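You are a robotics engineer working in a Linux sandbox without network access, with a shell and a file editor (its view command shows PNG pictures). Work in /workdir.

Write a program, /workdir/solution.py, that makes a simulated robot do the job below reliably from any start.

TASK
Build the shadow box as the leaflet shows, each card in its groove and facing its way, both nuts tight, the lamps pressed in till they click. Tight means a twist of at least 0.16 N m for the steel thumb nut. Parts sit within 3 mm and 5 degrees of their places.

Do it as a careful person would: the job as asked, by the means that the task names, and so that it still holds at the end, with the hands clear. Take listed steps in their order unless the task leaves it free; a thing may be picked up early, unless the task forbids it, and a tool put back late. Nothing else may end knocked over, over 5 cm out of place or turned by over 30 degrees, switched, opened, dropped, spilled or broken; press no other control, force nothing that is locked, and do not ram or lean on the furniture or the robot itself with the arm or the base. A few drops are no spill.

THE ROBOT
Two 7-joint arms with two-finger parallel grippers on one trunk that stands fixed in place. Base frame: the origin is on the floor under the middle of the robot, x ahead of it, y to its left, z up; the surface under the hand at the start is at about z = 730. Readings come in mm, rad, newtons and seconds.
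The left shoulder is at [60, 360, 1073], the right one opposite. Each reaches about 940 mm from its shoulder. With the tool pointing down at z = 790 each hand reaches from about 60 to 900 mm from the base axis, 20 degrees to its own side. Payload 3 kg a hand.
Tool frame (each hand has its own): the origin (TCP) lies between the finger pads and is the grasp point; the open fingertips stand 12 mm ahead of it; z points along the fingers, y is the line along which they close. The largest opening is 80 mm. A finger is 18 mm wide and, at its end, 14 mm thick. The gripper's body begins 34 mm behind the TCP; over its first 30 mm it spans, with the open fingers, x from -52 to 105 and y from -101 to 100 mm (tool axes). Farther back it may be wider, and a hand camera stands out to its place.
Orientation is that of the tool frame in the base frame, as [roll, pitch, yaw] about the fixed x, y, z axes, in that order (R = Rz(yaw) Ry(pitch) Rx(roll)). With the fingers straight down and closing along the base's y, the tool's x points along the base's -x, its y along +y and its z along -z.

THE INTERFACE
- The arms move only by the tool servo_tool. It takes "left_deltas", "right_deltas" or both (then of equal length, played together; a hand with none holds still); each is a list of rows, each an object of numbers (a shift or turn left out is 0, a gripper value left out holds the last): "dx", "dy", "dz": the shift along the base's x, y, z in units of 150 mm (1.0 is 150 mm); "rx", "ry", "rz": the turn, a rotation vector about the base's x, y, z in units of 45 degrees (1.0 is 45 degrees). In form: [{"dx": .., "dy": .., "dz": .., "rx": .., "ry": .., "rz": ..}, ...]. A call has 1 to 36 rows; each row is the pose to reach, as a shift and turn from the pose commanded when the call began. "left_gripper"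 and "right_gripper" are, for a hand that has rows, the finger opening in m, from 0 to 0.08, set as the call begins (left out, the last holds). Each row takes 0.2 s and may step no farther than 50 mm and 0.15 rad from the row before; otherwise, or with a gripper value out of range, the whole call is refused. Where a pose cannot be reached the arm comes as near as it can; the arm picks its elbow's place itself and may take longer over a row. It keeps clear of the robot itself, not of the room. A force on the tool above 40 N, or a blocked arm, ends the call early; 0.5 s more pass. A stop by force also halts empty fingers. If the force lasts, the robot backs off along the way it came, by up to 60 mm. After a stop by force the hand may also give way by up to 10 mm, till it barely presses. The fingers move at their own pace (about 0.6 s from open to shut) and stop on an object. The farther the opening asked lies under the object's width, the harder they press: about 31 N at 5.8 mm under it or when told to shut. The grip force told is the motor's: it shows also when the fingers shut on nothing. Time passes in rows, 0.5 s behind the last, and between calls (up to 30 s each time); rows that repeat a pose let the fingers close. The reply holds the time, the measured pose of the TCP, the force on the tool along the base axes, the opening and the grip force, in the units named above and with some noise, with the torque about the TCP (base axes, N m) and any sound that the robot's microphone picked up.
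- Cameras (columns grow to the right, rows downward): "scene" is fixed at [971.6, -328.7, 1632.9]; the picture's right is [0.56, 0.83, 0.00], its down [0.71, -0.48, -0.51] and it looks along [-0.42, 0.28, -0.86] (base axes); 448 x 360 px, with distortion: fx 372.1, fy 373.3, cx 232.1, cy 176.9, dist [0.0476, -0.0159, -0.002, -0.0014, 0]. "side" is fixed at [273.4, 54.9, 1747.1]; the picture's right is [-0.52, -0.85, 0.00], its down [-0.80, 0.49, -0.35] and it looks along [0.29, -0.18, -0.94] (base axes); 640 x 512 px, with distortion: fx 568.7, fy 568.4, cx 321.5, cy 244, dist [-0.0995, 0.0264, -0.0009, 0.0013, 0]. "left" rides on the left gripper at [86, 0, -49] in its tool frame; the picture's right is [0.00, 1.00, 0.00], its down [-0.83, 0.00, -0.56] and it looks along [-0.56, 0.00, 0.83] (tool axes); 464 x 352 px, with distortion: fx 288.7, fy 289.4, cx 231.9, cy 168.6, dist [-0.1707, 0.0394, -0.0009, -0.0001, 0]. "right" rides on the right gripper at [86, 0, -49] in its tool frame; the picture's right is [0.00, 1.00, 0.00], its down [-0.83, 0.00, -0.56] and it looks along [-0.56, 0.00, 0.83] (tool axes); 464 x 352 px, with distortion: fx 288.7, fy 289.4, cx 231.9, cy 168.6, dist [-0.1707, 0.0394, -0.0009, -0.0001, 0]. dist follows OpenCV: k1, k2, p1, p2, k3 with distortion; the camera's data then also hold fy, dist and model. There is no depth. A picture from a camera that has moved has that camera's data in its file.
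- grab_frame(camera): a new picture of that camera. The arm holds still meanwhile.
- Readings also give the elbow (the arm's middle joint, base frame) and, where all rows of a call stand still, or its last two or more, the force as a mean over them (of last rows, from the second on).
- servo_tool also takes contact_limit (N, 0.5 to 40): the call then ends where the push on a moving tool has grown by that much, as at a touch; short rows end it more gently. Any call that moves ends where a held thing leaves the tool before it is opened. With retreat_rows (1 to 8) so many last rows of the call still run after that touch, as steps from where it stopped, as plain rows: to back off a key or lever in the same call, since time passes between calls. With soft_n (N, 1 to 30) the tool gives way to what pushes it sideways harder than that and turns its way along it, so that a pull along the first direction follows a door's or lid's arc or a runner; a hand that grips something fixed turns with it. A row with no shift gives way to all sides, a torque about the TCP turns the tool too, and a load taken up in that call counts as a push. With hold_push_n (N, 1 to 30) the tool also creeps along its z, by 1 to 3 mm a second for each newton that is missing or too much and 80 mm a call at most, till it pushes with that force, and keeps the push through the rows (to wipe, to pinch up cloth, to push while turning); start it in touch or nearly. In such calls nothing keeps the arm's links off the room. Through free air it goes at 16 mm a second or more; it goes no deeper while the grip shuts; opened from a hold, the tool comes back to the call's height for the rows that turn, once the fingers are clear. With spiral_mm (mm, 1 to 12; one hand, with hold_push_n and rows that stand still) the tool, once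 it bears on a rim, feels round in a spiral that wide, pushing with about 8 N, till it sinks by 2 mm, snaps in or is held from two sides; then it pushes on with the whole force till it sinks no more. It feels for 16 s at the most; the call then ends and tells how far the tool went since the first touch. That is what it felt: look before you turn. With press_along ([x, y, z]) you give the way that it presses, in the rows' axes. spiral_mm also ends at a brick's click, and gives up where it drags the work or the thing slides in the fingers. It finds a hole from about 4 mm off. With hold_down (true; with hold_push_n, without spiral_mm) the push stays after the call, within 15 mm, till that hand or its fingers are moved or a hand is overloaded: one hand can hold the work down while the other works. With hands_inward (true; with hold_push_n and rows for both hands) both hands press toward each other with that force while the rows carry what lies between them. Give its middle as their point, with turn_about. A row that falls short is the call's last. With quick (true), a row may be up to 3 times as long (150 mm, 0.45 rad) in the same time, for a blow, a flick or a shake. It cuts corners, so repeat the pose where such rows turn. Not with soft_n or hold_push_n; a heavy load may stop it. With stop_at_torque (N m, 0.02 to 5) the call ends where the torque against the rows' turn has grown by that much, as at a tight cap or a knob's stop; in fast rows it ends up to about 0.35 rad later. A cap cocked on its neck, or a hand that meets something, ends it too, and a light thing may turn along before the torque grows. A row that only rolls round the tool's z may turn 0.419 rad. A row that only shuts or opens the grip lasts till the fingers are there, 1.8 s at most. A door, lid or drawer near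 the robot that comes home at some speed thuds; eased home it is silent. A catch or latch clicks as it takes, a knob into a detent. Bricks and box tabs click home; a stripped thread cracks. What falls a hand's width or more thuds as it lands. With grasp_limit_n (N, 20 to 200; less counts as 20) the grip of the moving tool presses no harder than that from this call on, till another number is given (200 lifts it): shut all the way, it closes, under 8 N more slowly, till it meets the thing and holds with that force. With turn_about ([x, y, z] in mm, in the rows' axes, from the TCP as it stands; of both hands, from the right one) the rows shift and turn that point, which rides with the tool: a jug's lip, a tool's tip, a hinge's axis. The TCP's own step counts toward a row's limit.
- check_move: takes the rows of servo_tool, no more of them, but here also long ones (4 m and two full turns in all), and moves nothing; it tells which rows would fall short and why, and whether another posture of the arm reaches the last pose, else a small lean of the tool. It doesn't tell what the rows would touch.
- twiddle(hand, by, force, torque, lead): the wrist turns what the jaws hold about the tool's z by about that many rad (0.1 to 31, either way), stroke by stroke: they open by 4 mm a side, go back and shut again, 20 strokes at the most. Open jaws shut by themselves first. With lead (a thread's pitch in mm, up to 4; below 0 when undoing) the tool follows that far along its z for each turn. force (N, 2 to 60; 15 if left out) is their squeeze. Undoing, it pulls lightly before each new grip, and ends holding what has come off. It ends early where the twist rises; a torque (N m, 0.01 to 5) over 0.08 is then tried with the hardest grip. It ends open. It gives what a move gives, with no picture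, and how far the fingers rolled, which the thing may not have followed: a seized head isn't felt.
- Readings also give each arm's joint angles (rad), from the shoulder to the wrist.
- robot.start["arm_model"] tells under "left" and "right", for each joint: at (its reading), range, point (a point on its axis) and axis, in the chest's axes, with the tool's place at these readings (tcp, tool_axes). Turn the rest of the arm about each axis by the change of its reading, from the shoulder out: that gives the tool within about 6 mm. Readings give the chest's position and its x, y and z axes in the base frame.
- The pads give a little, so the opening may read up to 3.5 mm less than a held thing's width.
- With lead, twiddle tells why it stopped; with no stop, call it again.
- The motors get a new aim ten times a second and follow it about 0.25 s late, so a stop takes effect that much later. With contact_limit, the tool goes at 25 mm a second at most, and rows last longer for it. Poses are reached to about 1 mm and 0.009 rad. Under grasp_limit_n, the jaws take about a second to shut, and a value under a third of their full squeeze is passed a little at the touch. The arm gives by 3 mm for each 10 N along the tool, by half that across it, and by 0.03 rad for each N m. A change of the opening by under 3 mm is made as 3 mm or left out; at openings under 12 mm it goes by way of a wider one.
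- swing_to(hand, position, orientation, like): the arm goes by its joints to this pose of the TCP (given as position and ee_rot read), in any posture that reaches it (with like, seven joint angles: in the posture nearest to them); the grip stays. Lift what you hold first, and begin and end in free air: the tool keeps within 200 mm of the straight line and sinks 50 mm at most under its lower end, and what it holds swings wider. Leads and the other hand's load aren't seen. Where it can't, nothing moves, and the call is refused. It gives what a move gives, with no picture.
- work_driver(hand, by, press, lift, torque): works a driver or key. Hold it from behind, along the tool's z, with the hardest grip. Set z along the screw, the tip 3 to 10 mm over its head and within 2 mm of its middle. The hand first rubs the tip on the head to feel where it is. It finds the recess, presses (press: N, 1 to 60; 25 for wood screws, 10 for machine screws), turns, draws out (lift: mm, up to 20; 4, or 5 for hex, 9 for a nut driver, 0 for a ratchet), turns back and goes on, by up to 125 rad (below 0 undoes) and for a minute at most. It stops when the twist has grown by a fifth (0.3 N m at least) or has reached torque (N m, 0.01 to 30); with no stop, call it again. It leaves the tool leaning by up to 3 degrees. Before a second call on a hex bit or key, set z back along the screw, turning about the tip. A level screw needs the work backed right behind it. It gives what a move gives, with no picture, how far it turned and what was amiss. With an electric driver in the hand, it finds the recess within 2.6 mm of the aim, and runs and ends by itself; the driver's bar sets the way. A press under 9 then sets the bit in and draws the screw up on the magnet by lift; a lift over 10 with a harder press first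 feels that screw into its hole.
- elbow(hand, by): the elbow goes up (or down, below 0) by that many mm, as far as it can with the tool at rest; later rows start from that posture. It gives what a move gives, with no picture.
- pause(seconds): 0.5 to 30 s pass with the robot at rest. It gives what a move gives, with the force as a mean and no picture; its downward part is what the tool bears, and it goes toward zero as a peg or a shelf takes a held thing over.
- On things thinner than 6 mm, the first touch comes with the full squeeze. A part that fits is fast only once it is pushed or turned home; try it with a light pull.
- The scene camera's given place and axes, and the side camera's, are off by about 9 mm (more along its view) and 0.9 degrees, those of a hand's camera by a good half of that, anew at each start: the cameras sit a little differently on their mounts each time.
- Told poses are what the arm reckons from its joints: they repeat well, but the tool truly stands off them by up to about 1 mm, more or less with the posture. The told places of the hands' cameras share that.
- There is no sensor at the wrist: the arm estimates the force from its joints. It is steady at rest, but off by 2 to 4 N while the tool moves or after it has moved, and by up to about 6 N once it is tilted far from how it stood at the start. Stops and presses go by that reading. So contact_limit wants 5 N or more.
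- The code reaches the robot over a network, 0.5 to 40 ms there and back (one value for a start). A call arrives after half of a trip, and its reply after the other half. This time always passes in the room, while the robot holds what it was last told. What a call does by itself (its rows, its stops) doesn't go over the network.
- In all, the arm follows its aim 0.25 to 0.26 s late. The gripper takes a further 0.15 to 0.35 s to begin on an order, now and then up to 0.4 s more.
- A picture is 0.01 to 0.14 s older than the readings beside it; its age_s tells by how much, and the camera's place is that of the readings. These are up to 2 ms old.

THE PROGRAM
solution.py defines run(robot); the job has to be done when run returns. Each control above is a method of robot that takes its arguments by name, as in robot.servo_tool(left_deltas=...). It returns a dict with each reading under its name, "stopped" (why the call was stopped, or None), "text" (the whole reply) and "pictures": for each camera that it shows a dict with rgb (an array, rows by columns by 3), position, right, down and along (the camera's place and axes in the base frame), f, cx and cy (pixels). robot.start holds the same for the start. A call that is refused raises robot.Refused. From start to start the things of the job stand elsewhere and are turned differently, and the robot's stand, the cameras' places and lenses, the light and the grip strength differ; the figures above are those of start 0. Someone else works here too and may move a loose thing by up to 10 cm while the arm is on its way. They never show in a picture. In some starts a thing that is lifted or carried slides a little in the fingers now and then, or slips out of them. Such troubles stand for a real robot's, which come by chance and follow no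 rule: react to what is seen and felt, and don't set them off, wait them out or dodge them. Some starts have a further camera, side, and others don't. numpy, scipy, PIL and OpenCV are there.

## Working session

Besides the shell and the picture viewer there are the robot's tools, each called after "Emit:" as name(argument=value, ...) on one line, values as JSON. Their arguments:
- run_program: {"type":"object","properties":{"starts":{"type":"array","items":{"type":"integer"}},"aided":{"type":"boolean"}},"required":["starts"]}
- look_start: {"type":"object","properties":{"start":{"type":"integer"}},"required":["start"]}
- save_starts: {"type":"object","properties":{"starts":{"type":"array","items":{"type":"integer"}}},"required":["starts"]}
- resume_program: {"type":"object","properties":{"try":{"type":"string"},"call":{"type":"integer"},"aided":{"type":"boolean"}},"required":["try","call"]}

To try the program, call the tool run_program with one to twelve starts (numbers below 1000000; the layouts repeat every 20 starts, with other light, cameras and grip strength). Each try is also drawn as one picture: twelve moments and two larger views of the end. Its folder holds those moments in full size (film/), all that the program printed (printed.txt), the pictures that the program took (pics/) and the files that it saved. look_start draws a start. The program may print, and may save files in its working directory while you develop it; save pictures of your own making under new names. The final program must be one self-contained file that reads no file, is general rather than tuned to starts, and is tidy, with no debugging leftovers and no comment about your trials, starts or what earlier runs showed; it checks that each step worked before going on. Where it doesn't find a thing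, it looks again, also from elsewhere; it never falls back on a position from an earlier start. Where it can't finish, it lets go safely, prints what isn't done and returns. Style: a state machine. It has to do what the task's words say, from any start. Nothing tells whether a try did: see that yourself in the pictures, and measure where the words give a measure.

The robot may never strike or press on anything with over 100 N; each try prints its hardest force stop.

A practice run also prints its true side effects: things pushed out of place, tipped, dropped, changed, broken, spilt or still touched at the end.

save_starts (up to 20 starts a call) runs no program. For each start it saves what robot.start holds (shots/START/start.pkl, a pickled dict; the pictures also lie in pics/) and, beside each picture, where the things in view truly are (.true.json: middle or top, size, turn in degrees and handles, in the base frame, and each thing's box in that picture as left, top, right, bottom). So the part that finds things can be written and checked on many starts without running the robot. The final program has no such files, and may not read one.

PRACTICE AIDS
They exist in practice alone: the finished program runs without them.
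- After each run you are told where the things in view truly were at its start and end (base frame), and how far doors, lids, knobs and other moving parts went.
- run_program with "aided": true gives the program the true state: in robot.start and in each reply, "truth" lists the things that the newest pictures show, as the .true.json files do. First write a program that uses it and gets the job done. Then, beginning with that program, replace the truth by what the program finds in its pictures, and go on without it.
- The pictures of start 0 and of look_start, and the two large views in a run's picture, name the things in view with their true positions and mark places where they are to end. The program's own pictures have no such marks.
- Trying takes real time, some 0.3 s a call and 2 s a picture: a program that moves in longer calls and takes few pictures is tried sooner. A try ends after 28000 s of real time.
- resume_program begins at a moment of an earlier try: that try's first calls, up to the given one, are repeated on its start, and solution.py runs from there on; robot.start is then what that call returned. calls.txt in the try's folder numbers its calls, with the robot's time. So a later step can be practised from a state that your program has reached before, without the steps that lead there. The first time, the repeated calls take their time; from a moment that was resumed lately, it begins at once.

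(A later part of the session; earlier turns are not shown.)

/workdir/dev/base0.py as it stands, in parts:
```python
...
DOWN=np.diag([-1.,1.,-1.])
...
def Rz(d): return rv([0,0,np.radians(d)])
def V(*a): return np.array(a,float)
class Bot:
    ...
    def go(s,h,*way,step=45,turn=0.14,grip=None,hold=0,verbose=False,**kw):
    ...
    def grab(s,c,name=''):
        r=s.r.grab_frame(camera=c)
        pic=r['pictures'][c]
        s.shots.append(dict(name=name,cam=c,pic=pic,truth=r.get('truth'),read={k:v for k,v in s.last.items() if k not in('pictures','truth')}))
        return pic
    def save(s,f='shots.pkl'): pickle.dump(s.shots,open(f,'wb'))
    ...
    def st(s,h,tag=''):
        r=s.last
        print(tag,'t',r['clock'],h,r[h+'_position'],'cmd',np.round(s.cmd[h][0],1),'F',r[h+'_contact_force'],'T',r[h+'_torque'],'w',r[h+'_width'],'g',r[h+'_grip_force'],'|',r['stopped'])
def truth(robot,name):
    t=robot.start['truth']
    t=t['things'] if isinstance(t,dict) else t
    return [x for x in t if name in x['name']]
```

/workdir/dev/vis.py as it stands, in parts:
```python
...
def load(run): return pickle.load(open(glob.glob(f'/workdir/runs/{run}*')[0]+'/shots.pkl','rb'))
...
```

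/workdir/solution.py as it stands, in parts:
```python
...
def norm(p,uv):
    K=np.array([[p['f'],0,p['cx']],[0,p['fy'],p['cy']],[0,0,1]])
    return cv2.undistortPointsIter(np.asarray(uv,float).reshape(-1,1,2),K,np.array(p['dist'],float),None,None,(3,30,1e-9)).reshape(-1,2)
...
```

Emit:
resume_program(try="runs/005_start4", call=156, aided=true)

```text
start 4: the program ran to its end; ended at 426 s after 75 calls; force stops 0; side effects: none; picture: runs/007_start4/film.png
truly, at the start (base frame, mm): clear pane middle [575.0, 210.0, 789.0], turned -90.0 degrees; white scene card middle [467.0, 210.0, 789.0], turned -90.0 degrees; red scene card middle [395.0, 210.0, 789.0], turned -90.0 degrees; green scene card middle [611.0, 210.0, 789.0], turned -90.0 degrees; teal scene card middle [503.0, 210.0, 789.0], turned -90.0 degrees; grey scene card middle [431.0, 210.0, 789.0], turned -90.0 degrees; gold scene card middle [539.0, 210.0, 789.0], turned -90.0 degrees; blue scene card middle [647.0, 210.0, 789.0], turned -90.0 degrees; shadow box lid middle [598.0, -220.0, 751.0], turned -90.0 degrees; steel thumb nut middle [414.0, -45.0, 745.0], turned 57.0 degrees; push-in lamp middle [437.0, 4.0, 750.0], turned 88.0 degrees; steel thumb nut middle [489.0, -191.0, 745.0], turned -130.0 degrees; push-in lamp middle [369.0, -261.0, 750.0], turned 129.0 degrees; orange peg stamp middle [704.0, -362.0, 758.0], turned -90.0 degrees; shadow box case middle [538.0, -5.0, 803.0], turned -90.0 degrees; green peg stamp middle [704.0, -415.0, 758.0], turned -90.0 degrees
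truly, at the end (base frame, mm): clear pane middle [476.0, -5.0, 799.0], turned -90.0 degrees; white scene card middle [489.0, -6.0, 799.0], turned -90.0 degrees; red scene card middle [503.0, -5.0, 799.0], turned -90.0 degrees; green scene card middle [517.0, -5.0, 799.0], turned -90.0 degrees; teal scene card middle [531.0, -6.0, 799.0], turned -90.0 degrees; grey scene card middle [545.0, -5.0, 799.0], turned -90.0 degrees; gold scene card middle [559.0, -5.0, 799.0], turned -90.0 degrees; blue scene card middle [573.0, -5.0, 799.0], turned -90.0 degrees; shadow box lid middle [539.0, -5.0, 862.0], turned -90.0 degrees; steel thumb nut middle [414.0, -45.0, 745.0], turned 57.0 degrees; push-in lamp middle [439.0, 4.0, 750.0], turned -1.0 degrees; steel thumb nut middle [537.0, -82.0, 862.0], turned 107.0 degrees; push-in lamp middle [562.0, -241.0, 750.0], turned -64.0 degrees; shadow box case middle [538.0, -5.0, 803.0], turned -90.0 degrees; shadow box project board middle [627.0, -5.0, 749.0], turned -90.0 degrees; orange peg stamp middle [704.0, -362.0, 758.0], turned -90.0 degrees
 T [0.01, 0.31, -0.12] w 0.0 g 20.6 | None
   >> ['right hand out of reach, approached as far as the arm can: row 7 (row 7: joint 5, 6 at its end (1 is at the shoulder); short by 3.0 mm and 0.017 rad)'] ['right hand out of reach, approached as far as the arm can']
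[([439.0, 4.0, 750.0], -1.0, 90, [737.0, 763.0]), ([562.0, -241.0, 750.0], -64.0, 90, [738.0, 762.0])]
STOP None ['right hand out of reach, approached as far as the arm can: row 6 (row 6: joint 5, 6 at its end (1 is at the shoulder); short by 3.0 mm and 0.017 rad)']
press t 422.2 right [587.8, -200.3, 952.3] cmd [ 587.8 -200.3  952.3] F [0.5, -0.5, -0.8] T [0.02, 0.17, -0.05] w 0.0 g 20.2 | None
   >> ['right hand out of reach, approached as far as the arm can: row 6 (row 6: joint 5, 6 at its end (1 is at the shoulder); short by 3.0 mm and 0.017 rad)'] ['right hand out of reach, approached as far as the arm can']
[([439.0, 4.0, 750.0], -1.0, 90, [737.0, 763.0]), ([562.0, -241.0, 750.0], -64.0, 90, [738.0, 762.0])]
STOP None ['right hand out of reach, approached as far as the arm can: row 6 (row 6: joint 5, 6 at its end (1 is at the shoulder); short by 3.0 mm and 0.017 rad)']
press t 423.9 right [586.9, -191.5, 947.2] cmd [ 586.9 -191.5  947.2] F [-0.2, -0.7, -0.8] T [0.08, 0.16, -0.22] w 0.0 g 20.4 | None
   >> ['right hand out of reach, approached as far as the arm can: row 6 (row 6: joint 5, 6 at its end (1 is at the shoulder); short by 3.0 mm and 0.017 rad)'] ['right hand out of reach, approached as far as the arm can']
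[([439.0, 4.0, 750.0], -1.0, 90, [737.0, 763.0]), ([562.0, -241.0, 750.0], -64.0, 90, [738.0, 762.0])]
STOP None ['right hand out of reach, approached as far as the arm can: row 5 (row 5: joint 5, 6 at its end (1 is at the shoulder); short by 3.0 mm and 0.017 rad)']
press t 425.4 right [585.8, -184.5, 943.3] cmd [ 585.8 -184.5  943.3] F [0.1, -1.3, -0.3] T [0.12, 0.18, -0.04] w 0.0 g 20.4 | None
   >> ['right hand out of reach, approached as far as the arm can: row 5 (row 5: joint 5, 6 at its end (1 is at the shoulder); short by 3.0 mm and 0.017 rad)'] ['right hand out of reach, approached as far as the arm can']
[([439.0, 4.0, 750.0], -1.0, 90, [737.0, 763.0]), ([562.0, -241.0, 750.0], -64.0, 90, [738.0, 762.0])]
STOP None ['right hand out of reach, approached as far as the arm can: row 1 (row 1: joint 5, 6 at its end (1 is at the shoulder); short by 21.0 mm and 0.122 rad)']
[([439.0, 4.0, 750.0], -1.0, 90, [737.0, 763.0]), ([562.0, -241.0, 750.0], -64.0, 90, [738.0, 762.0])]
```

```bash
cd /workdir; head -52 runs/007_start4/printed.txt | sed -E 's/\(\[4(14|39)[^)]*\), //; s/stopped in row [0-9]+ \(right hand\): the force.*/TOUCH/; s/right hand out of reach, approached as far as the arm can//g' | cut -c1-210
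```

```text
lid t 180.7 right [592.8, -219.5, 759.1] cmd [ 593. -220.  759.] F [-1.1, 0.3, 1.5] T [0.09, 0.15, 0.03] w 15.8 g 25.9 | None
[([538.0, -4.0, 886.0], -90.0, 0, [874.0, 898.0])]
 t 184.2 right [533.4, -3.9, 894.0] cmd [533.   -4.5 894. ] F [0.4, -1.6, 0.5] T [0.32, 0.14, -0.09] w 15.8 g 26.3 | None
STOP TOUCH
lid down t 186.9 right [533.0, -3.9, 870.1] cmd [533.   -3.9 870.1] F [0.9, -0.1, -0.6] T [0.15, 0.04, -0.05] w 15.8 g 25.8 | TOUCH
   >> ["TOUCH
[([538.0, -4.0, 862.0], -90.0, 0, [850.0, 874.0])]
[([538.0, -4.0, 862.0], -90.0, 0, [850.0, 874.0])]
[([489.0, -191.0, 745.0], -130.0, 0, [739.0, 752.0])]
nut t 197.0 right [489.1, -191.9, 752.8] cmd [ 489. -191.  753.] F [-1.1, 0.1, 0.8] T [0.04, 0.0, -0.07] w 24.1 g 26.1 | None
[([538.0, -81.0, 883.0], -130.0, 0, [876.0, 889.0])]
 t 200.1 right [538.2, -81.3, 889.6] cmd [538. -81. 890.] F [0.9, -0.8, 0.9] T [0.24, 0.18, 0.0] w 24.1 g 25.8 | None
STOP TOUCH
nut down t 201.9 right [538.0, -81.3, 881.0] cmd [538.  -81.3 881. ] F [0.3, -0.6, 0.0] T [0.09, 0.17, 0.08] w 24.1 g 25.8 | TOUCH
   >> ["TOUCH
[([538.0, -81.0, 874.0], -130.0, 0, [867.0, 880.0])]
tw t 230.7 right [537.8, -81.4, 880.7] cmd [538.  -81.3 881. ] F [-0.5, -1.1, -0.7] T [0.21, 0.14, -0.15] w 37.8 g 0.1 | None
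   >> ['fingers rolled: 6.004', 'strokes: 4'] ['fingers rolled', 'strokes']
[([537.0, -81.0, 868.0], -112.0, 0, [861.0, 874.0])] [-3.138, 0.005, -2.862]
tw t 294.8 right [537.6, -82.3, 878.3] cmd [538.  -81.3 881. ] F [1.5, 0.2, -0.9] T [0.08, 0.34, -0.05] w 37.4 g 0.1 | None
   >> ['fingers rolled: 17.802', 'strokes: 7'] ['fingers rolled', 'strokes']
[([537.0, -82.0, 865.0], -37.0, 0, [859.0, 872.0])] [-3.14, -0.002, 1.316]
tw t 356.1 right [537.5, -81.4, 875.5] cmd [538.  -81.3 881. ] F [-0.3, -1.2, 0.4] T [0.25, 0.05, -0.14] w 35.6 g 0.0 | None
   >> ['fingers rolled: 15.708', 'strokes: 6'] ['fingers rolled', 'strokes']
[([538.0, -82.0, 863.0], 143.0, 0, [856.0, 869.0])] [-3.141, -0.002, 1.318]
tw t 378.3 right [537.2, -81.8, 874.6] cmd [538.  -81.3 881. ] F [0.5, -0.2, -0.3] T [0.07, 0.21, -0.03] w 35.3 g 0.1 | the twist at the wrist rose to the torque asked for
   >> ['fingers rolled: 0.803', 'strokes: 2', 'stopped: the twist at the wrist rose to the torque asked for'] ['fingers rolled', 'strokes']
[([537.0, -82.0, 862.0], 107.0, 0, [856.0, 869.0])] [3.14, -0.003, -1.751]
axis [-0.66132292  0.75010132] [73.83883579 43.45351868] [42.8118932  78.64563107]
lamp t 389.3 right [377.4, -267.7, 753.2] cmd [ 376.6 -267.5  753. ] F [1.2, 0.8, 0.1] T [0.0, 0.27, -0.12] w 20.9 g 26.3 | None
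STOP None [': row 14 (row 14: joint 7 at its end (1 is at the shoulder); short by 5.0 mm and 0.052 rad)']
STOP None [': row 1 (row 1: joint 7 at its end (1 is at the shoulder); short by 20.0 mm and 0.087 rad)']
STOP None [': row 1 (row 1: joint 7 at its end (1 is at the shoulder); short by 17.0 mm and 0.105 rad)']
[([562.0, -241.0, 750.0], -64.0, 90, [738.0, 762.0])]
STOP None [': row 1 (row 1: joint 7 at its end (1 is at the shoulder); short by 0.0 mm and 0.105 rad)']
z [ 7.77145961e-01 -9.51729314e-17 -6.29320391e-01] x [ 6.29320391e-01 -7.70695203e-17  7.77145961e-01]
STOP None [': row 2 (row 2: joint 7 at its end (1 is at the shoulder); short by 6.0 mm and 0.122 rad)']
lamp2 t 406.8 right [594.8, -239.8, 755.5] cmd [ 595.  -239.5  755.5] F [-0.2, 0.8, -1.8] T [-0.2, 0.26, -0.25] w 0.0 g 20.0 | None
[([562.0, -241.0, 750.0], -64.0, 90, [738.0, 762.0])] [1.637, 1.422, -1.04, 2.215, 2.854, 0.513, 1.731]
tip [16.61913419 -0.3        29.26250807]
STOP None [': row 4 (row 4: joint 5, 6 at its end (1 is at the shoulder); short by 1.0 mm and 0.07 rad)']
z [-6.26676773e-17  6.29320391e-01 -7.77145961e-01] x [ 7.73881366e-17 -7.77145961e-01 -6.29320391e-01]
STOP None [': row 1 (row 1: joint 5, 6 at its end (1 is at the shoulder); short by 1.0 mm and 0.105 rad)']
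STOP None [': row 1 (row 1: joint 5, 6 at its end (1 is at the shoulder); short by 16.0 mm and 0.105 rad)']
 t 412.5 right [593.1, -237.0, 971.9] cmd [ 593.1 -237.   971.9] F [-1.5, -1.5, -0.9] T [0.1, 0.03, -0.03] w 0.0 g 20.5 | None
[([562.0, -241.0, 750.0], -64.0, 90, [738.0, 762.0])] [0.209, 0.335, 0.117, 1.85, 2.841, -0.571, 0.576]
STOP None [': row 5 (row 5: joint 5, 6 at its end (1 is at the shoulder); short by 3.0 mm and 0.017 rad)']
lamp in t 414.1 right [592.0, -230.8, 967.3] cmd [ 592.  -230.8  967.3] F [-0.1, -0.3, -1.0] T [-0.05, 0.19, -0.06] w 0.0 g 20.4 | None
   >> [': row 5 (row 5: joint 5, 6 at its end (1 is at the shoulder); short by 3.0 mm and 0.017 rad)'] ['']
[([562.0, -241.0, 750.0], -64.0, 90, [738.0, 762.0])]
[([562.0, -241.0, 750.0], -64.0, 90, [738.0, 762.0])]
STOP None [': row 1 (row 1: joint 5, 6 at its end (1 is at the shoulder); short by 3.0 mm and 0.122 rad)']
```

```bash
cd /workdir
cat > dev/ex5.py <<'E'
class Spy:
    def __init__(s,r):
        s.r=r; s.start=r.start; s.Refused=r.Refused; s.prev={}; s.last=r.start; s.n=0; s.note(r.start)
    def note(s,o):
        if 'clock' in o: s.last=o
        L=s.last; seen={}
        for t in o.get('truth',[]):
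            n=t['name']; seen.setdefault(n,[]).append(t)
        for n,ts in seen.items():
            for t in ts:
                c=np.array(t['centre']); held=None
                for h in('left','right'):
                    if L[h+'_grip_force']>5 and L[h+'_width']>0.6 and np.linalg.norm(c-L[h+'_position'])<(60 if 'card' in n or 'pane' in n else 25) and abs((Rot.from_euler('xyz',L[h+'_ee_rot']).as_matrix().T@(c-L[h+'_position']))[1])<7: held=h
                if held:
                    rel=Rot.from_euler('xyz',L[held+'_ee_rot']).as_matrix().T@(c-L[held+'_position'])
                    o0=s.prev.get(('held',n))
                    if o0 is not None and np.linalg.norm(o0-rel)>1.6: print('SLIDE',s.n,L['clock'],n,np.round(o0,1),np.round(rel,1),t['tilt'],t['yaw'],L[held+'_position'])
                    if o0 is None or np.linalg.norm(o0-rel)>1.6: s.prev[('held',n)]=rel
                    s.prev[n]=None
                elif len(ts)==1 or True:
                    s.prev.pop(('held',n),None) if len(ts)==1 else None
                    old=s.prev.get(n)
                    if old is None: s.prev[n]=[np.array(x['centre']) for x in ts]
                    elif min(np.linalg.norm(x-c) for x in old)>6:
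                        if len(old)>=len(ts) and not(('nut' in n or 'lamp' in n) and len(old)<2): print('MOVED',s.n,L['clock'],n,old,c,t['tilt'],t['yaw'],'L',L['left_position'],'R',L['right_position'])
                        s.prev[n]=old+[c]
    def __getattr__(s,k):
        f=getattr(s.r,k)
        def g(**a):
            o=f(**a); s.n+=1; s.note(o)
            if o.get('heard'): print('HEARD',s.n,o['clock'],o['heard'])
            return o
        return g
def run(robot):
    robot=Spy(robot); b=Bot(robot)
    C=np.array(truth(robot,'case')[0]['centre']); C[2]=0
    b.go('right',(V(400,-400,1100),DOWN)); b.grab('side')
    R=Rz(-90)@DOWN
    for k,j in enumerate((7,4,1,3,6,0,2,5)):
        c=C+V(-143+36*j,215,0); g=C+V(35-14*k,0,0)
        b.go('left',(c+V(0,0,960),R),grip=24)
        b.go('left',(c+V(0,0,836),R),step=30); b.go('left',(None,None),grip=0,hold=3)
        r=b.go('left',(c+V(0,0,975),R),step=30)
        if not r['stopped']: r=b.go('left',(g+V(0,0,975),R),(g+V(0,0,956),R))
        if not r['stopped']: r=b.go('left',(g+V(0,0,865),R),step=15)
        if r['stopped']: b.st('left'); b.grab('left','slip'); b.grab('side','slip'); b.save(); return
        b.go('left',(None,None),grip=14,hold=2); b.go('left',(g+V(0,0,960),R))
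    b.go('left',(V(450,400,1050),R)); b.grab('side'); h='right'
    t=[t for t in b.last['truth']+robot.start['truth'] if 'lid' in t['name']][0]
    a=t['yaw']+90; a=a-360 if a>110 else a; s=-90 if a>45 else 90
    R=Rz(a+s)@DOWN; L=np.array(t['centre'])+Rz(a)@V(-5,0,0); L[2]=0
    b.go(h,(L+V(0,0,950),Rz((a+s)/2)@DOWN),(L+V(0,0,850),R),grip=50); b.grab(h)
    b.go(h,(L+V(0,0,759),R),step=25,contact_limit=8); b.go(h,(None,None),grip=0,hold=3); b.go(h,(L+V(0,0,920),R))
    R=Rz(s)@DOWN; b.go(h,(C+V(-5,0,920),R),(C+V(-5,0,894),R)); b.go(h,(C+V(-5,0,864),R),step=3,contact_limit=7); b.go(h,(None,None),grip=45,hold=2); b.go(h,(C+V(0,0,980),R))
    for t in truth(robot,'nut')+truth(robot,'lamp'):
        N=np.array(t['centre']); N[2]=0; d=N-C
        if d[0]<-150 or d[1]<-190:
            b.go(h,(N+V(0,0,980),DOWN),(N+V(0,0,830),DOWN),grip=50); b.grab(h)
            b.go(h,(N+V(0,0,753),DOWN),step=25,contact_limit=8); b.go(h,(None,None),grip=0,hold=3); b.go(h,(N+V(0,0,920),DOWN)); b.go(h,(N+V(100,0,920),DOWN),(N+V(0,0,920),DOWN))
            b.go(h,(N+V(0,0,754),DOWN),step=25,contact_limit=8); b.go(h,(None,None),grip=50,hold=3); b.go(h,(N+V(0,0,980),DOWN))
    print('end')
E
sed -i "s/print('STOP',r\['stopped'\],\[l for l in r\['text'\].split('\\\\n') if 'reach' in l\])/print('STOP',(r['stopped'] or '')[:110],[l[55:] for l in r['text'].split('\\\\n') if 'reach' in l])/" dev/base0.py; grep STOP dev/base0.py
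cat dev/base0.py dev/ex5.py > solution.py
```

```text
                print('STOP',(r['stopped'] or '')[:110],[l[55:] for l in r['text'].split('\n') if 'reach' in l]); s.cmd[h]=s.pose(h); return r
```

Emit:
run_program(starts=[20,22,28,31,35,37], aided=true)

```text
start 20: the program crashed; ended at 0 s after 0 calls; force stops 0; side effects: none; picture: runs/008_start20/film.png
truly, at the start (base frame, mm): clear pane middle [675.0, 160.0, 789.0], turned -90.0 degrees; white scene card middle [567.0, 160.0, 789.0], turned -90.0 degrees; red scene card middle [495.0, 160.0, 789.0], turned -90.0 degrees; green scene card middle [711.0, 160.0, 789.0], turned -90.0 degrees; teal scene card middle [603.0, 160.0, 789.0], turned -90.0 degrees; grey scene card middle [531.0, 160.0, 789.0], turned -90.0 degrees; gold scene card middle [639.0, 160.0, 789.0], turned -90.0 degrees; blue scene card middle [747.0, 160.0, 789.0], turned -90.0 degrees; shadow box lid middle [668.0, -305.0, 751.0], turned 5.0 degrees; steel thumb nut middle [508.0, -328.0, 745.0], turned -26.0 degrees; push-in lamp middle [747.0, -115.0, 750.0], turned 135.0 degrees; steel thumb nut middle [499.0, -65.0, 745.0], turned -123.0 degrees; push-in lamp middle [472.0, -270.0, 750.0], turned -122.0 degrees; gift tray middle [617.0, -545.0, 742.0], turned -90.0 degrees; orange peg stamp middle [804.0, -412.0, 758.0], turned -90.0 degrees; folded green t-shirt middle [617.0, -568.0, 744.0], turned -91.0 degrees
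truly, at the end (base frame, mm): clear pane middle [675.0, 160.0, 789.0], turned -90.0 degrees; white scene card middle [567.0, 160.0, 789.0], turned -90.0 degrees; red scene card middle [495.0, 160.0, 789.0], turned -90.0 degrees; green scene card middle [711.0, 160.0, 789.0], turned -90.0 degrees; teal scene card middle [603.0, 160.0, 789.0], turned -90.0 degrees; grey scene card middle [531.0, 160.0, 789.0], turned -90.0 degrees; gold scene card middle [639.0, 160.0, 789.0], turned -90.0 degrees; blue scene card middle [747.0, 160.0, 789.0], turned -90.0 degrees; shadow box lid middle [668.0, -305.0, 751.0], turned 5.0 degrees; steel thumb nut middle [508.0, -328.0, 745.0], turned -26.0 degrees; push-in lamp middle [747.0, -115.0, 750.0], turned 135.0 degrees; steel thumb nut middle [499.0, -65.0, 745.0], turned -123.0 degrees; push-in lamp middle [472.0, -270.0, 750.0], turned -122.0 degrees; gift tray middle [617.0, -545.0, 742.0], turned -90.0 degrees; orange peg stamp middle [804.0, -412.0, 758.0], turned -90.0 degrees; folded green t-shirt middle [617.0, -568.0, 744.0], turned -91.0 degrees
Traceback (most recent call last):
  File "solution.py", line 100, in run
    C=np.array(truth(robot,'case')[0]['centre']); C[2]=0
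               ~~~~~~~~~~~~~~~~~~~^^^
IndexError: list index out of range

start 22: the program ran to its end; ended at 206 s after 113 calls; force stops 0; side effects: none; picture: runs/008_start22/film.png
truly, at the start (base frame, mm): clear pane middle [475.0, 210.0, 789.0], turned -90.0 degrees; white scene card middle [367.0, 210.0, 789.0], turned -90.0 degrees; red scene card middle [295.0, 210.0, 789.0], turned -90.0 degrees; green scene card middle [511.0, 210.0, 789.0], turned -90.0 degrees; teal scene card middle [403.0, 210.0, 789.0], turned -90.0 degrees; grey scene card middle [331.0, 210.0, 789.0], turned -90.0 degrees; gold scene card middle [439.0, 210.0, 789.0], turned -90.0 degrees; blue scene card middle [547.0, 210.0, 789.0], turned -90.0 degrees; shadow box lid middle [498.0, -220.0, 751.0], turned -90.0 degrees; steel thumb nut middle [274.0, -210.0, 745.0], turned 167.0 degrees; push-in lamp middle [283.0, -290.0, 750.0], turned -139.0 degrees; steel thumb nut middle [268.0, 63.0, 745.0], turned 30.0 degrees; push-in lamp middle [355.0, -266.0, 750.0], turned 134.0 degrees; orange peg stamp middle [604.0, -362.0, 758.0], turned -90.0 degrees; shadow box leaflet middle [706.0, -5.0, 872.0], turned -90.0 degrees; shadow box case middle [438.0, -5.0, 803.0], turned -90.0 degrees
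truly, at the end (base frame, mm): clear pane middle [375.0, -4.0, 799.0], turned -90.0 degrees; white scene card middle [389.0, -5.0, 799.0], turned -90.0 degrees; red scene card middle [403.0, -5.0, 799.0], turned -90.0 degrees; green scene card middle [417.0, -5.0, 799.0], turned -90.0 degrees; teal scene card middle [431.0, -6.0, 799.0], turned -90.0 degrees; grey scene card middle [445.0, -5.0, 799.0], turned -90.0 degrees; gold scene card middle [459.0, -5.0, 799.0], turned -90.0 degrees; blue scene card middle [473.0, -5.0, 799.0], turned -90.0 degrees; shadow box lid middle [439.0, -4.0, 862.0], turned -90.0 degrees; steel thumb nut middle [274.0, -209.0, 745.0], turned 166.0 degrees; push-in lamp middle [282.0, -288.0, 750.0], turned 135.0 degrees; steel thumb nut middle [268.0, 63.0, 745.0], turned 30.0 degrees; push-in lamp middle [354.0, -275.0, 750.0], turned -109.0 degrees; gift tray middle [417.0, -495.0, 742.0], turned -90.0 degrees; shadow box case middle [438.0, -5.0, 803.0], turned -90.0 degrees; orange peg stamp middle [604.0, -362.0, 758.0], turned -90.0 degrees
STOP stopped in row 10 (right hand): the force on the tool changed by as much as was asked; the commanded pose now  []
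STOP  ['an: row 9 (row 9: joint 2, 4 at its end (1 is at the shoulder); short by 18.0 mm and 0.0 rad)']
STOP  ['an: row 1 (row 1: joint 2, 4 at its end (1 is at the shoulder); short by 19.0 mm and 0.0 rad)']
STOP  ['an: row 1 (row 1: joint 2, 4 at its end (1 is at the shoulder); short by 33.0 mm and 0.0 rad)']
STOP  ['an: row 6 (row 6: joint 2, 4 at its end (1 is at the shoulder); short by 19.0 mm and 0.0 rad)']
STOP  ['an: row 1 (row 1: joint 2, 4 at its end (1 is at the shoulder); short by 18.0 mm and 0.0 rad)']
end

start 28: the program ran to its end; ended at 172 s after 95 calls; force stops 1, the hardest at 51 N; side effects: none; picture: runs/008_start28/film.png
truly, at the start (base frame, mm): clear pane middle [475.0, 310.0, 789.0], turned -90.0 degrees; white scene card middle [367.0, 310.0, 789.0], turned -90.0 degrees; red scene card middle [295.0, 310.0, 789.0], turned -90.0 degrees; green scene card middle [511.0, 310.0, 789.0], turned -90.0 degrees; teal scene card middle [403.0, 310.0, 789.0], turned -90.0 degrees; grey scene card middle [331.0, 310.0, 789.0], turned -90.0 degrees; gold scene card middle [439.0, 310.0, 789.0], turned -90.0 degrees; blue scene card middle [547.0, 310.0, 789.0], turned -90.0 degrees; shadow box lid middle [498.0, -120.0, 751.0], turned -90.0 degrees; steel thumb nut middle [331.0, -9.0, 745.0], turned 174.0 degrees; steel thumb nut middle [280.0, 99.0, 745.0], turned -169.0 degrees; push-in lamp middle [300.0, -166.0, 750.0], turned 102.0 degrees; shadow box leaflet middle [706.0, 95.0, 872.0], turned -90.0 degrees; shadow box case middle [438.0, 95.0, 803.0], turned -90.0 degrees; shadow box project board middle [527.0, 95.0, 749.0], turned -90.0 degrees; orange peg stamp middle [604.0, -262.0, 758.0], turned -90.0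 degrees
truly, at the end (base frame, mm): clear pane middle [374.0, 95.0, 799.0], turned -90.0 degrees; white scene card middle [388.0, 95.0, 799.0], turned -90.0 degrees; red scene card middle [295.0, 310.0, 789.0], turned -90.0 degrees; green scene card middle [417.0, 95.0, 799.0], turned -90.0 degrees; teal scene card middle [431.0, 96.0, 799.0], turned -90.0 degrees; grey scene card middle [331.0, 310.0, 789.0], turned -90.0 degrees; gold scene card middle [459.0, 95.0, 799.0], turned -90.0 degrees; blue scene card middle [473.0, 94.0, 799.0], turned -90.0 degrees; shadow box lid middle [438.0, 96.0, 862.0], turned -90.0 degrees; steel thumb nut middle [331.0, -9.0, 745.0], turned 174.0 degrees; push-in lamp middle [396.0, -36.0, 750.0], turned 29.0 degrees; steel thumb nut middle [280.0, 99.0, 745.0], turned -161.0 degrees; push-in lamp middle [302.0, -166.0, 750.0], turned 13.0 degrees; shadow box case middle [438.0, 95.0, 803.0], turned -90.0 degrees; gift tray middle [417.0, -395.0, 742.0], turned -90.0 degrees; folded green t-shirt middle [418.0, -418.0, 744.0], turned -91.0 degrees
SLIDE 15 25.0 gold scene card [ 0.3  0.2 47.4] [ 0.7  0.2 51.1] 0 -90.0 [458.9, 95.1, 956.1]
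STOP  ["n: row 3 (row 3: the arm would meet the robot's body; short by 5.0 mm and 0.0 rad)"]
STOP  ['n: row 1 (row 1: joint 2, 4 at its end (1 is at the shoulder); short by 11.0 mm and 0.0 rad)']
STOP stopped in row 10 (right hand): the force on the tool changed by as much as was asked; the commanded pose now  []
STOP  ['an: row 11 (row 11: the arm would meet the other arm; short by 13.0 mm and 0.122 rad)']
STOP stopped in row 6 (right hand): the held thing left the tool; the commanded pose is now the measured one []
STOP  ['an: row 5 (row 5: the arm would meet the other arm; short by 15.0 mm and 0.0 rad)']
STOP stopped in row 7 (right hand): the force on the tool passed its limit at 51 N (the readings are from after the []
STOP stopped in row 1 (right hand): the arm was blocked; the commanded pose is now the measured one []
STOP stopped in row 2 (right hand): the arm was blocked (forearm on something outside); the commanded pose is now t []
STOP stopped in row 3 (right hand): the arm was blocked (forearm on something outside); the commanded pose is now t []
STOP stopped in row 1 (right hand): the arm was blocked; the commanded pose is now the measured one []
STOP stopped in row 2 (right hand): the arm was blocked (forearm on something outside); the commanded pose is now t []
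end

start 31: the program ran to its end; ended at 151 s after 86 calls; force stops 0; side effects: none; picture: runs/008_start31/film.png
truly, at the start (base frame, mm): clear pane middle [525.0, 110.0, 789.0], turned -90.0 degrees; white scene card middle [417.0, 110.0, 789.0], turned -90.0 degrees; red scene card middle [345.0, 110.0, 789.0], turned -90.0 degrees; green scene card middle [561.0, 110.0, 789.0], turned -90.0 degrees; teal scene card middle [453.0, 110.0, 789.0], turned -90.0 degrees; grey scene card middle [381.0, 110.0, 789.0], turned -90.0 degrees; gold scene card middle [489.0, 110.0, 789.0], turned -90.0 degrees; blue scene card middle [597.0, 110.0, 789.0], turned -90.0 degrees; shadow box lid middle [548.0, -320.0, 751.0], turned -90.0 degrees; steel thumb nut middle [619.0, -158.0, 745.0], turned 79.0 degrees; push-in lamp middle [327.0, -300.0, 750.0], turned -87.0 degrees; steel thumb nut middle [371.0, -22.0, 745.0], turned -178.0 degrees; push-in lamp middle [424.0, -293.0, 750.0], turned 175.0 degrees; shadow box case middle [488.0, -105.0, 803.0], turned -90.0 degrees; shadow box leaflet middle [756.0, -105.0, 872.0], turned -90.0 degrees; shadow box project board middle [577.0, -105.0, 749.0], turned -90.0 degrees
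truly, at the end (base frame, mm): clear pane middle [426.0, -105.0, 799.0], turned -90.0 degrees; white scene card middle [439.0, -105.0, 799.0], turned -90.0 degrees; red scene card middle [454.0, -105.0, 799.0], turned -90.0 degrees; green scene card middle [468.0, -105.0, 799.0], turned -90.0 degrees; teal scene card middle [482.0, -105.0, 799.0], turned -90.0 degrees; grey scene card middle [496.0, -104.0, 799.0], turned -90.0 degrees; gold scene card middle [510.0, -104.0, 799.0], turned -90.0 degrees; blue scene card middle [524.0, -105.0, 799.0], turned -90.0 degrees; shadow box lid middle [488.0, -105.0, 862.0], turned -90.0 degrees; steel thumb nut middle [619.0, -158.0, 745.0], turned 79.0 degrees; push-in lamp middle [327.0, -300.0, 750.0], turned 0.0 degrees; steel thumb nut middle [371.0, -22.0, 745.0], turned -178.0 degrees; push-in lamp middle [424.0, -291.0, 750.0], turned 91.0 degrees; shadow box case middle [488.0, -105.0, 803.0], turned -90.0 degrees; gift tray middle [467.0, -595.0, 742.0], turned -90.0 degrees; shadow box project board middle [577.0, -105.0, 749.0], turned -90.0 degrees
STOP stopped in row 10 (right hand): the force on the tool changed by as much as was asked; the commanded pose now  []
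end

start 35: the program ran to its end; ended at 195 s after 104 calls; force stops 0; side effects: none; picture: runs/008_start35/film.png
truly, at the start (base frame, mm): clear pane middle [625.0, 310.0, 789.0], turned -90.0 degrees; white scene card middle [517.0, 310.0, 789.0], turned -90.0 degrees; red scene card middle [445.0, 310.0, 789.0], turned -90.0 degrees; green scene card middle [661.0, 310.0, 789.0], turned -90.0 degrees; teal scene card middle [553.0, 310.0, 789.0], turned -90.0 degrees; grey scene card middle [481.0, 310.0, 789.0], turned -90.0 degrees; gold scene card middle [589.0, 310.0, 789.0], turned -90.0 degrees; blue scene card middle [697.0, 310.0, 789.0], turned -90.0 degrees; shadow box lid middle [648.0, -120.0, 751.0], turned -90.0 degrees; steel thumb nut middle [423.0, -33.0, 745.0], turned -179.0 degrees; push-in lamp middle [543.0, -172.0, 750.0], turned 168.0 degrees; steel thumb nut middle [695.0, 64.0, 745.0], turned 31.0 degrees; push-in lamp middle [423.0, 99.0, 750.0], turned -112.0 degrees; shadow box case middle [588.0, 95.0, 803.0], turned -90.0 degrees; shadow box project board middle [677.0, 95.0, 749.0], turned -90.0 degrees; gift tray middle [567.0, -395.0, 742.0], turned -90.0 degrees
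truly, at the end (base frame, mm): clear pane middle [525.0, 95.0, 799.0], turned -90.0 degrees; white scene card middle [539.0, 94.0, 799.0], turned -90.0 degrees; red scene card middle [553.0, 96.0, 799.0], turned -90.0 degrees; green scene card middle [567.0, 95.0, 799.0], turned -90.0 degrees; teal scene card middle [581.0, 95.0, 799.0], turned -90.0 degrees; grey scene card middle [595.0, 95.0, 799.0], turned -90.0 degrees; gold scene card middle [609.0, 96.0, 799.0], turned -90.0 degrees; blue scene card middle [623.0, 95.0, 799.0], turned -90.0 degrees; shadow box lid middle [588.0, 95.0, 862.0], turned -90.0 degrees; steel thumb nut middle [423.0, -33.0, 745.0], turned -179.0 degrees; push-in lamp middle [544.0, -172.0, 750.0], turned 86.0 degrees; steel thumb nut middle [695.0, 64.0, 745.0], turned 31.0 degrees; push-in lamp middle [425.0, 98.0, 750.0], turned -22.0 degrees; shadow box case middle [588.0, 95.0, 803.0], turned -90.0 degrees; shadow box project board middle [677.0, 95.0, 749.0], turned -90.0 degrees
SLIDE 16 27.8 gold scene card [ 0.  -0.  47.1] [ 0.7 -0.2 51.7] 0 -90.0 [609.2, 94.2, 864.7]
SLIDE 23 39.1 grey scene card [ 0.3  0.1 47.4] [ 0.7  0.1 52.1] 0 -90.0 [594.9, 95.2, 956.1]
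SLIDE 55 91.9 white scene card [ 0.5 -0.2 47.1] [-0.2 -0.5 52.1] 1 -90.0 [538.5, 94.0, 956.1]
STOP stopped in row 10 (right hand): the force on the tool changed by as much as was asked; the commanded pose now  []
SLIDE 99 182.1 push-in lamp [-1.3  0.5  3.2] [-2.9 -1.4  2.9] 90 -23.0 [422.1, 98.4, 752.9]
end

start 37: the program ran to its end; ended at 177 s after 95 calls; force stops 0; side effects: none; picture: runs/008_start37/film.png
truly, at the start (base frame, mm): clear pane middle [525.0, 210.0, 789.0], turned -90.0 degrees; white scene card middle [417.0, 210.0, 789.0], turned -90.0 degrees; red scene card middle [345.0, 210.0, 789.0], turned -90.0 degrees; green scene card middle [561.0, 210.0, 789.0], turned -90.0 degrees; teal scene card middle [453.0, 210.0, 789.0], turned -90.0 degrees; grey scene card middle [381.0, 210.0, 789.0], turned -90.0 degrees; gold scene card middle [489.0, 210.0, 789.0], turned -90.0 degrees; blue scene card middle [597.0, 210.0, 789.0], turned -90.0 degrees; shadow box lid middle [487.0, -242.0, 751.0], turned -171.0 degrees; steel thumb nut middle [371.0, -86.0, 745.0], turned -143.0 degrees; push-in lamp middle [321.0, -223.0, 750.0], turned 161.0 degrees; steel thumb nut middle [628.0, -47.0, 745.0], turned -179.0 degrees; push-in lamp middle [316.0, -70.0, 750.0], turned 130.0 degrees; shadow box leaflet middle [756.0, -5.0, 872.0], turned -90.0 degrees; shadow box case middle [488.0, -5.0, 803.0], turned -90.0 degrees; orange peg stamp middle [654.0, -362.0, 758.0], turned -90.0 degrees
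truly, at the end (base frame, mm): clear pane middle [425.0, -5.0, 799.0], turned -90.0 degrees; white scene card middle [439.0, -4.0, 799.0], turned -90.0 degrees; red scene card middle [453.0, -5.0, 799.0], turned -90.0 degrees; green scene card middle [467.0, -4.0, 799.0], turned -90.0 degrees; teal scene card middle [481.0, -5.0, 799.0], turned -90.0 degrees; grey scene card middle [495.0, -5.0, 799.0], turned -90.0 degrees; gold scene card middle [509.0, -5.0, 799.0], turned -90.0 degrees; blue scene card middle [523.0, -5.0, 799.0], turned -90.0 degrees; shadow box lid middle [488.0, -5.0, 862.0], turned -90.0 degrees; steel thumb nut middle [371.0, -86.0, 745.0], turned -143.0 degrees; push-in lamp middle [324.0, -224.0, 750.0], turned -94.0 degrees; steel thumb nut middle [628.0, -47.0, 745.0], turned -179.0 degrees; push-in lamp middle [310.0, -68.0, 750.0], turned -111.0 degrees; shadow box case middle [488.0, -5.0, 803.0], turned -90.0 degrees; shadow box project board middle [577.0, -5.0, 749.0], turned -90.0 degrees
STOP stopped in row 10 (right hand): the force on the tool changed by as much as was asked; the commanded pose now  []
SLIDE 90 163.1 push-in lamp [-1.3  0.5  2.6] [7.5 3.3 2.6] 89 76.0 [316.5, -70.3, 752.6]
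end
```

```bash
cd /workdir
python3 - <<'E'
import sys; sys.path.insert(0,'dev')
from vis import *
for s in load('005'):
    if s['name'].startswith(('above','done')): r=s['read']; print(s['name'],r['left_position'],r['left_joint angles'],r['left_elbow'])
for s in load('007'):
    r=s['read']
    if s['cam']=='right' and not s['name'].startswith('lamp_t'): print(s['name'],r['right_position'],r['right_joint angles'],r['right_elbow'])
E
```

```text
above_blue [646.5, 209.8, 974.5] [0.091, 0.279, 0.169, 1.962, -0.063, 0.908, -1.279] [223.0, 330.9, 1354.2]
done_blue [572.7, -5.2, 975.0] [0.358, 0.353, 0.286, 1.864, -0.122, 0.941, -0.871] [224.0, 274.0, 1342.2]
above_gold [538.4, 210.1, 974.6] [0.122, -0.009, 0.18, 2.349, 0.005, 0.798, -1.271] [136.0, 336.1, 1390.1]
done_gold [558.5, -4.8, 974.4] [0.323, 0.325, 0.332, 1.915, -0.133, 0.923, -0.85] [217.2, 279.0, 1347.9]
above_grey [430.7, 210.4, 973.9] [0.176, -0.311, 0.213, 2.676, 0.096, 0.768, -1.258] [38.1, 346.1, 1398.9]
done_grey [545.1, -4.5, 974.8] [0.304, 0.295, 0.363, 1.958, -0.131, 0.909, -0.838] [209.0, 283.0, 1353.0]
above_teal [502.6, 210.3, 974.4] [0.091, -0.106, 0.234, 2.464, 0.04, 0.777, -1.274] [104.0, 336.9, 1396.0]
done_teal [531.0, -5.1, 974.8] [0.283, 0.267, 0.396, 2.002, -0.131, 0.895, -0.82] [202.1, 286.0, 1358.1]
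above_green [610.6, 210.2, 975.2] [0.016, 0.185, 0.257, 2.101, -0.058, 0.862, -1.265] [196.1, 337.0, 1369.0]
done_green [516.8, -4.5, 974.8] [0.298, 0.232, 0.391, 2.049, -0.115, 0.88, -0.817] [190.9, 286.9, 1363.0]
above_red [394.8, 210.5, 974.7] [0.202, -0.424, 0.23, 2.772, 0.138, 0.784, -1.253] [0.1, 353.1, 1394.0]
done_red [502.4, -4.7, 975.1] [0.178, 0.213, 0.527, 2.091, -0.141, 0.869, -0.782] [187.0, 295.1, 1366.9]
above_white [467.0, 208.8, 974.7] [0.005, -0.209, 0.354, 2.566, 0.103, 0.773, -1.292] [70.2, 330.8, 1398.2]
done_white [489.1, -4.7, 974.7] [0.012, 0.206, 0.712, 2.129, -0.178, 0.862, -0.74] [184.9, 304.9, 1369.0]
above_pane [575.5, 210.6, 974.5] [-0.251, 0.101, 0.538, 2.227, -0.066, 0.827, -1.241] [170.0, 344.9, 1380.1]
done_pane [475.3, -4.8, 975.0] [-0.103, 0.194, 0.841, 2.166, -0.192, 0.852, -0.714] [180.1, 311.1, 1372.9]
lid_above [593.1, -220.3, 859.8] [0.487, 0.353, -0.225, 2.217, 0.134, 0.586, -1.412] [232.1, -290.0, 1342.0]
lid_held [593.0, -219.6, 920.2] [0.503, 0.227, -0.244, 2.206, 0.079, 0.719, -1.37] [199.9, -305.9, 1363.1]
lid_over [533.4, -3.9, 894.0] [0.766, 0.372, -0.122, 2.059, 0.065, 0.716, -0.972] [205.0, -235.1, 1338.0]
lid_down [533.0, -3.9, 870.1] [0.757, 0.419, -0.113, 2.061, 0.07, 0.667, -0.976] [214.0, -227.0, 1328.0]
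lid_done [532.6, -4.9, 979.9] [0.749, 0.229, -0.11, 2.019, 0.04, 0.895, -0.951] [177.0, -264.1, 1361.9]
nut_above [488.8, -191.7, 829.5] [0.641, 0.237, -0.243, 2.529, 0.161, 0.382, 0.258] [194.0, -285.0, 1360.8]
nut_held [489.5, -191.5, 919.9] [0.661, -0.007, -0.288, 2.522, 0.002, 0.621, 0.374] [134.8, -331.1, 1389.2]
nut_over [538.2, -81.3, 889.6] [0.714, 0.288, -0.185, 2.211, 0.089, 0.644, 0.466] [197.1, -261.7, 1353.0]
nut_down [538.0, -81.3, 881.0] [0.71, 0.307, -0.182, 2.213, 0.096, 0.625, 0.463] [200.8, -259.0, 1350.2]
nut_done [537.6, -82.3, 954.8] [0.653, 0.164, -0.127, 2.183, 0.03, 0.796, 0.506] [171.1, -287.8, 1371.1]
lamp_above [369.6, -260.9, 830.1] [0.583, -0.042, -0.286, 2.951, -0.045, 0.234, 0.339] [128.1, -343.0, 1391.8]
lamp_held [376.2, -267.4, 849.9] [0.595, -0.126, -0.349, 2.944, -0.136, 0.321, 1.222] [107.1, -361.9, 1395.9]
lamp_held2 [594.8, -239.8, 755.5] [1.637, 1.422, -1.04, 2.215, 2.854, 0.513, 1.731] [109.9, -37.1, 1079.1]
lamp_over [593.1, -237.0, 971.9] [0.209, 0.335, 0.117, 1.85, 2.841, -0.571, 0.576] [235.2, -312.9, 1345.0]
```

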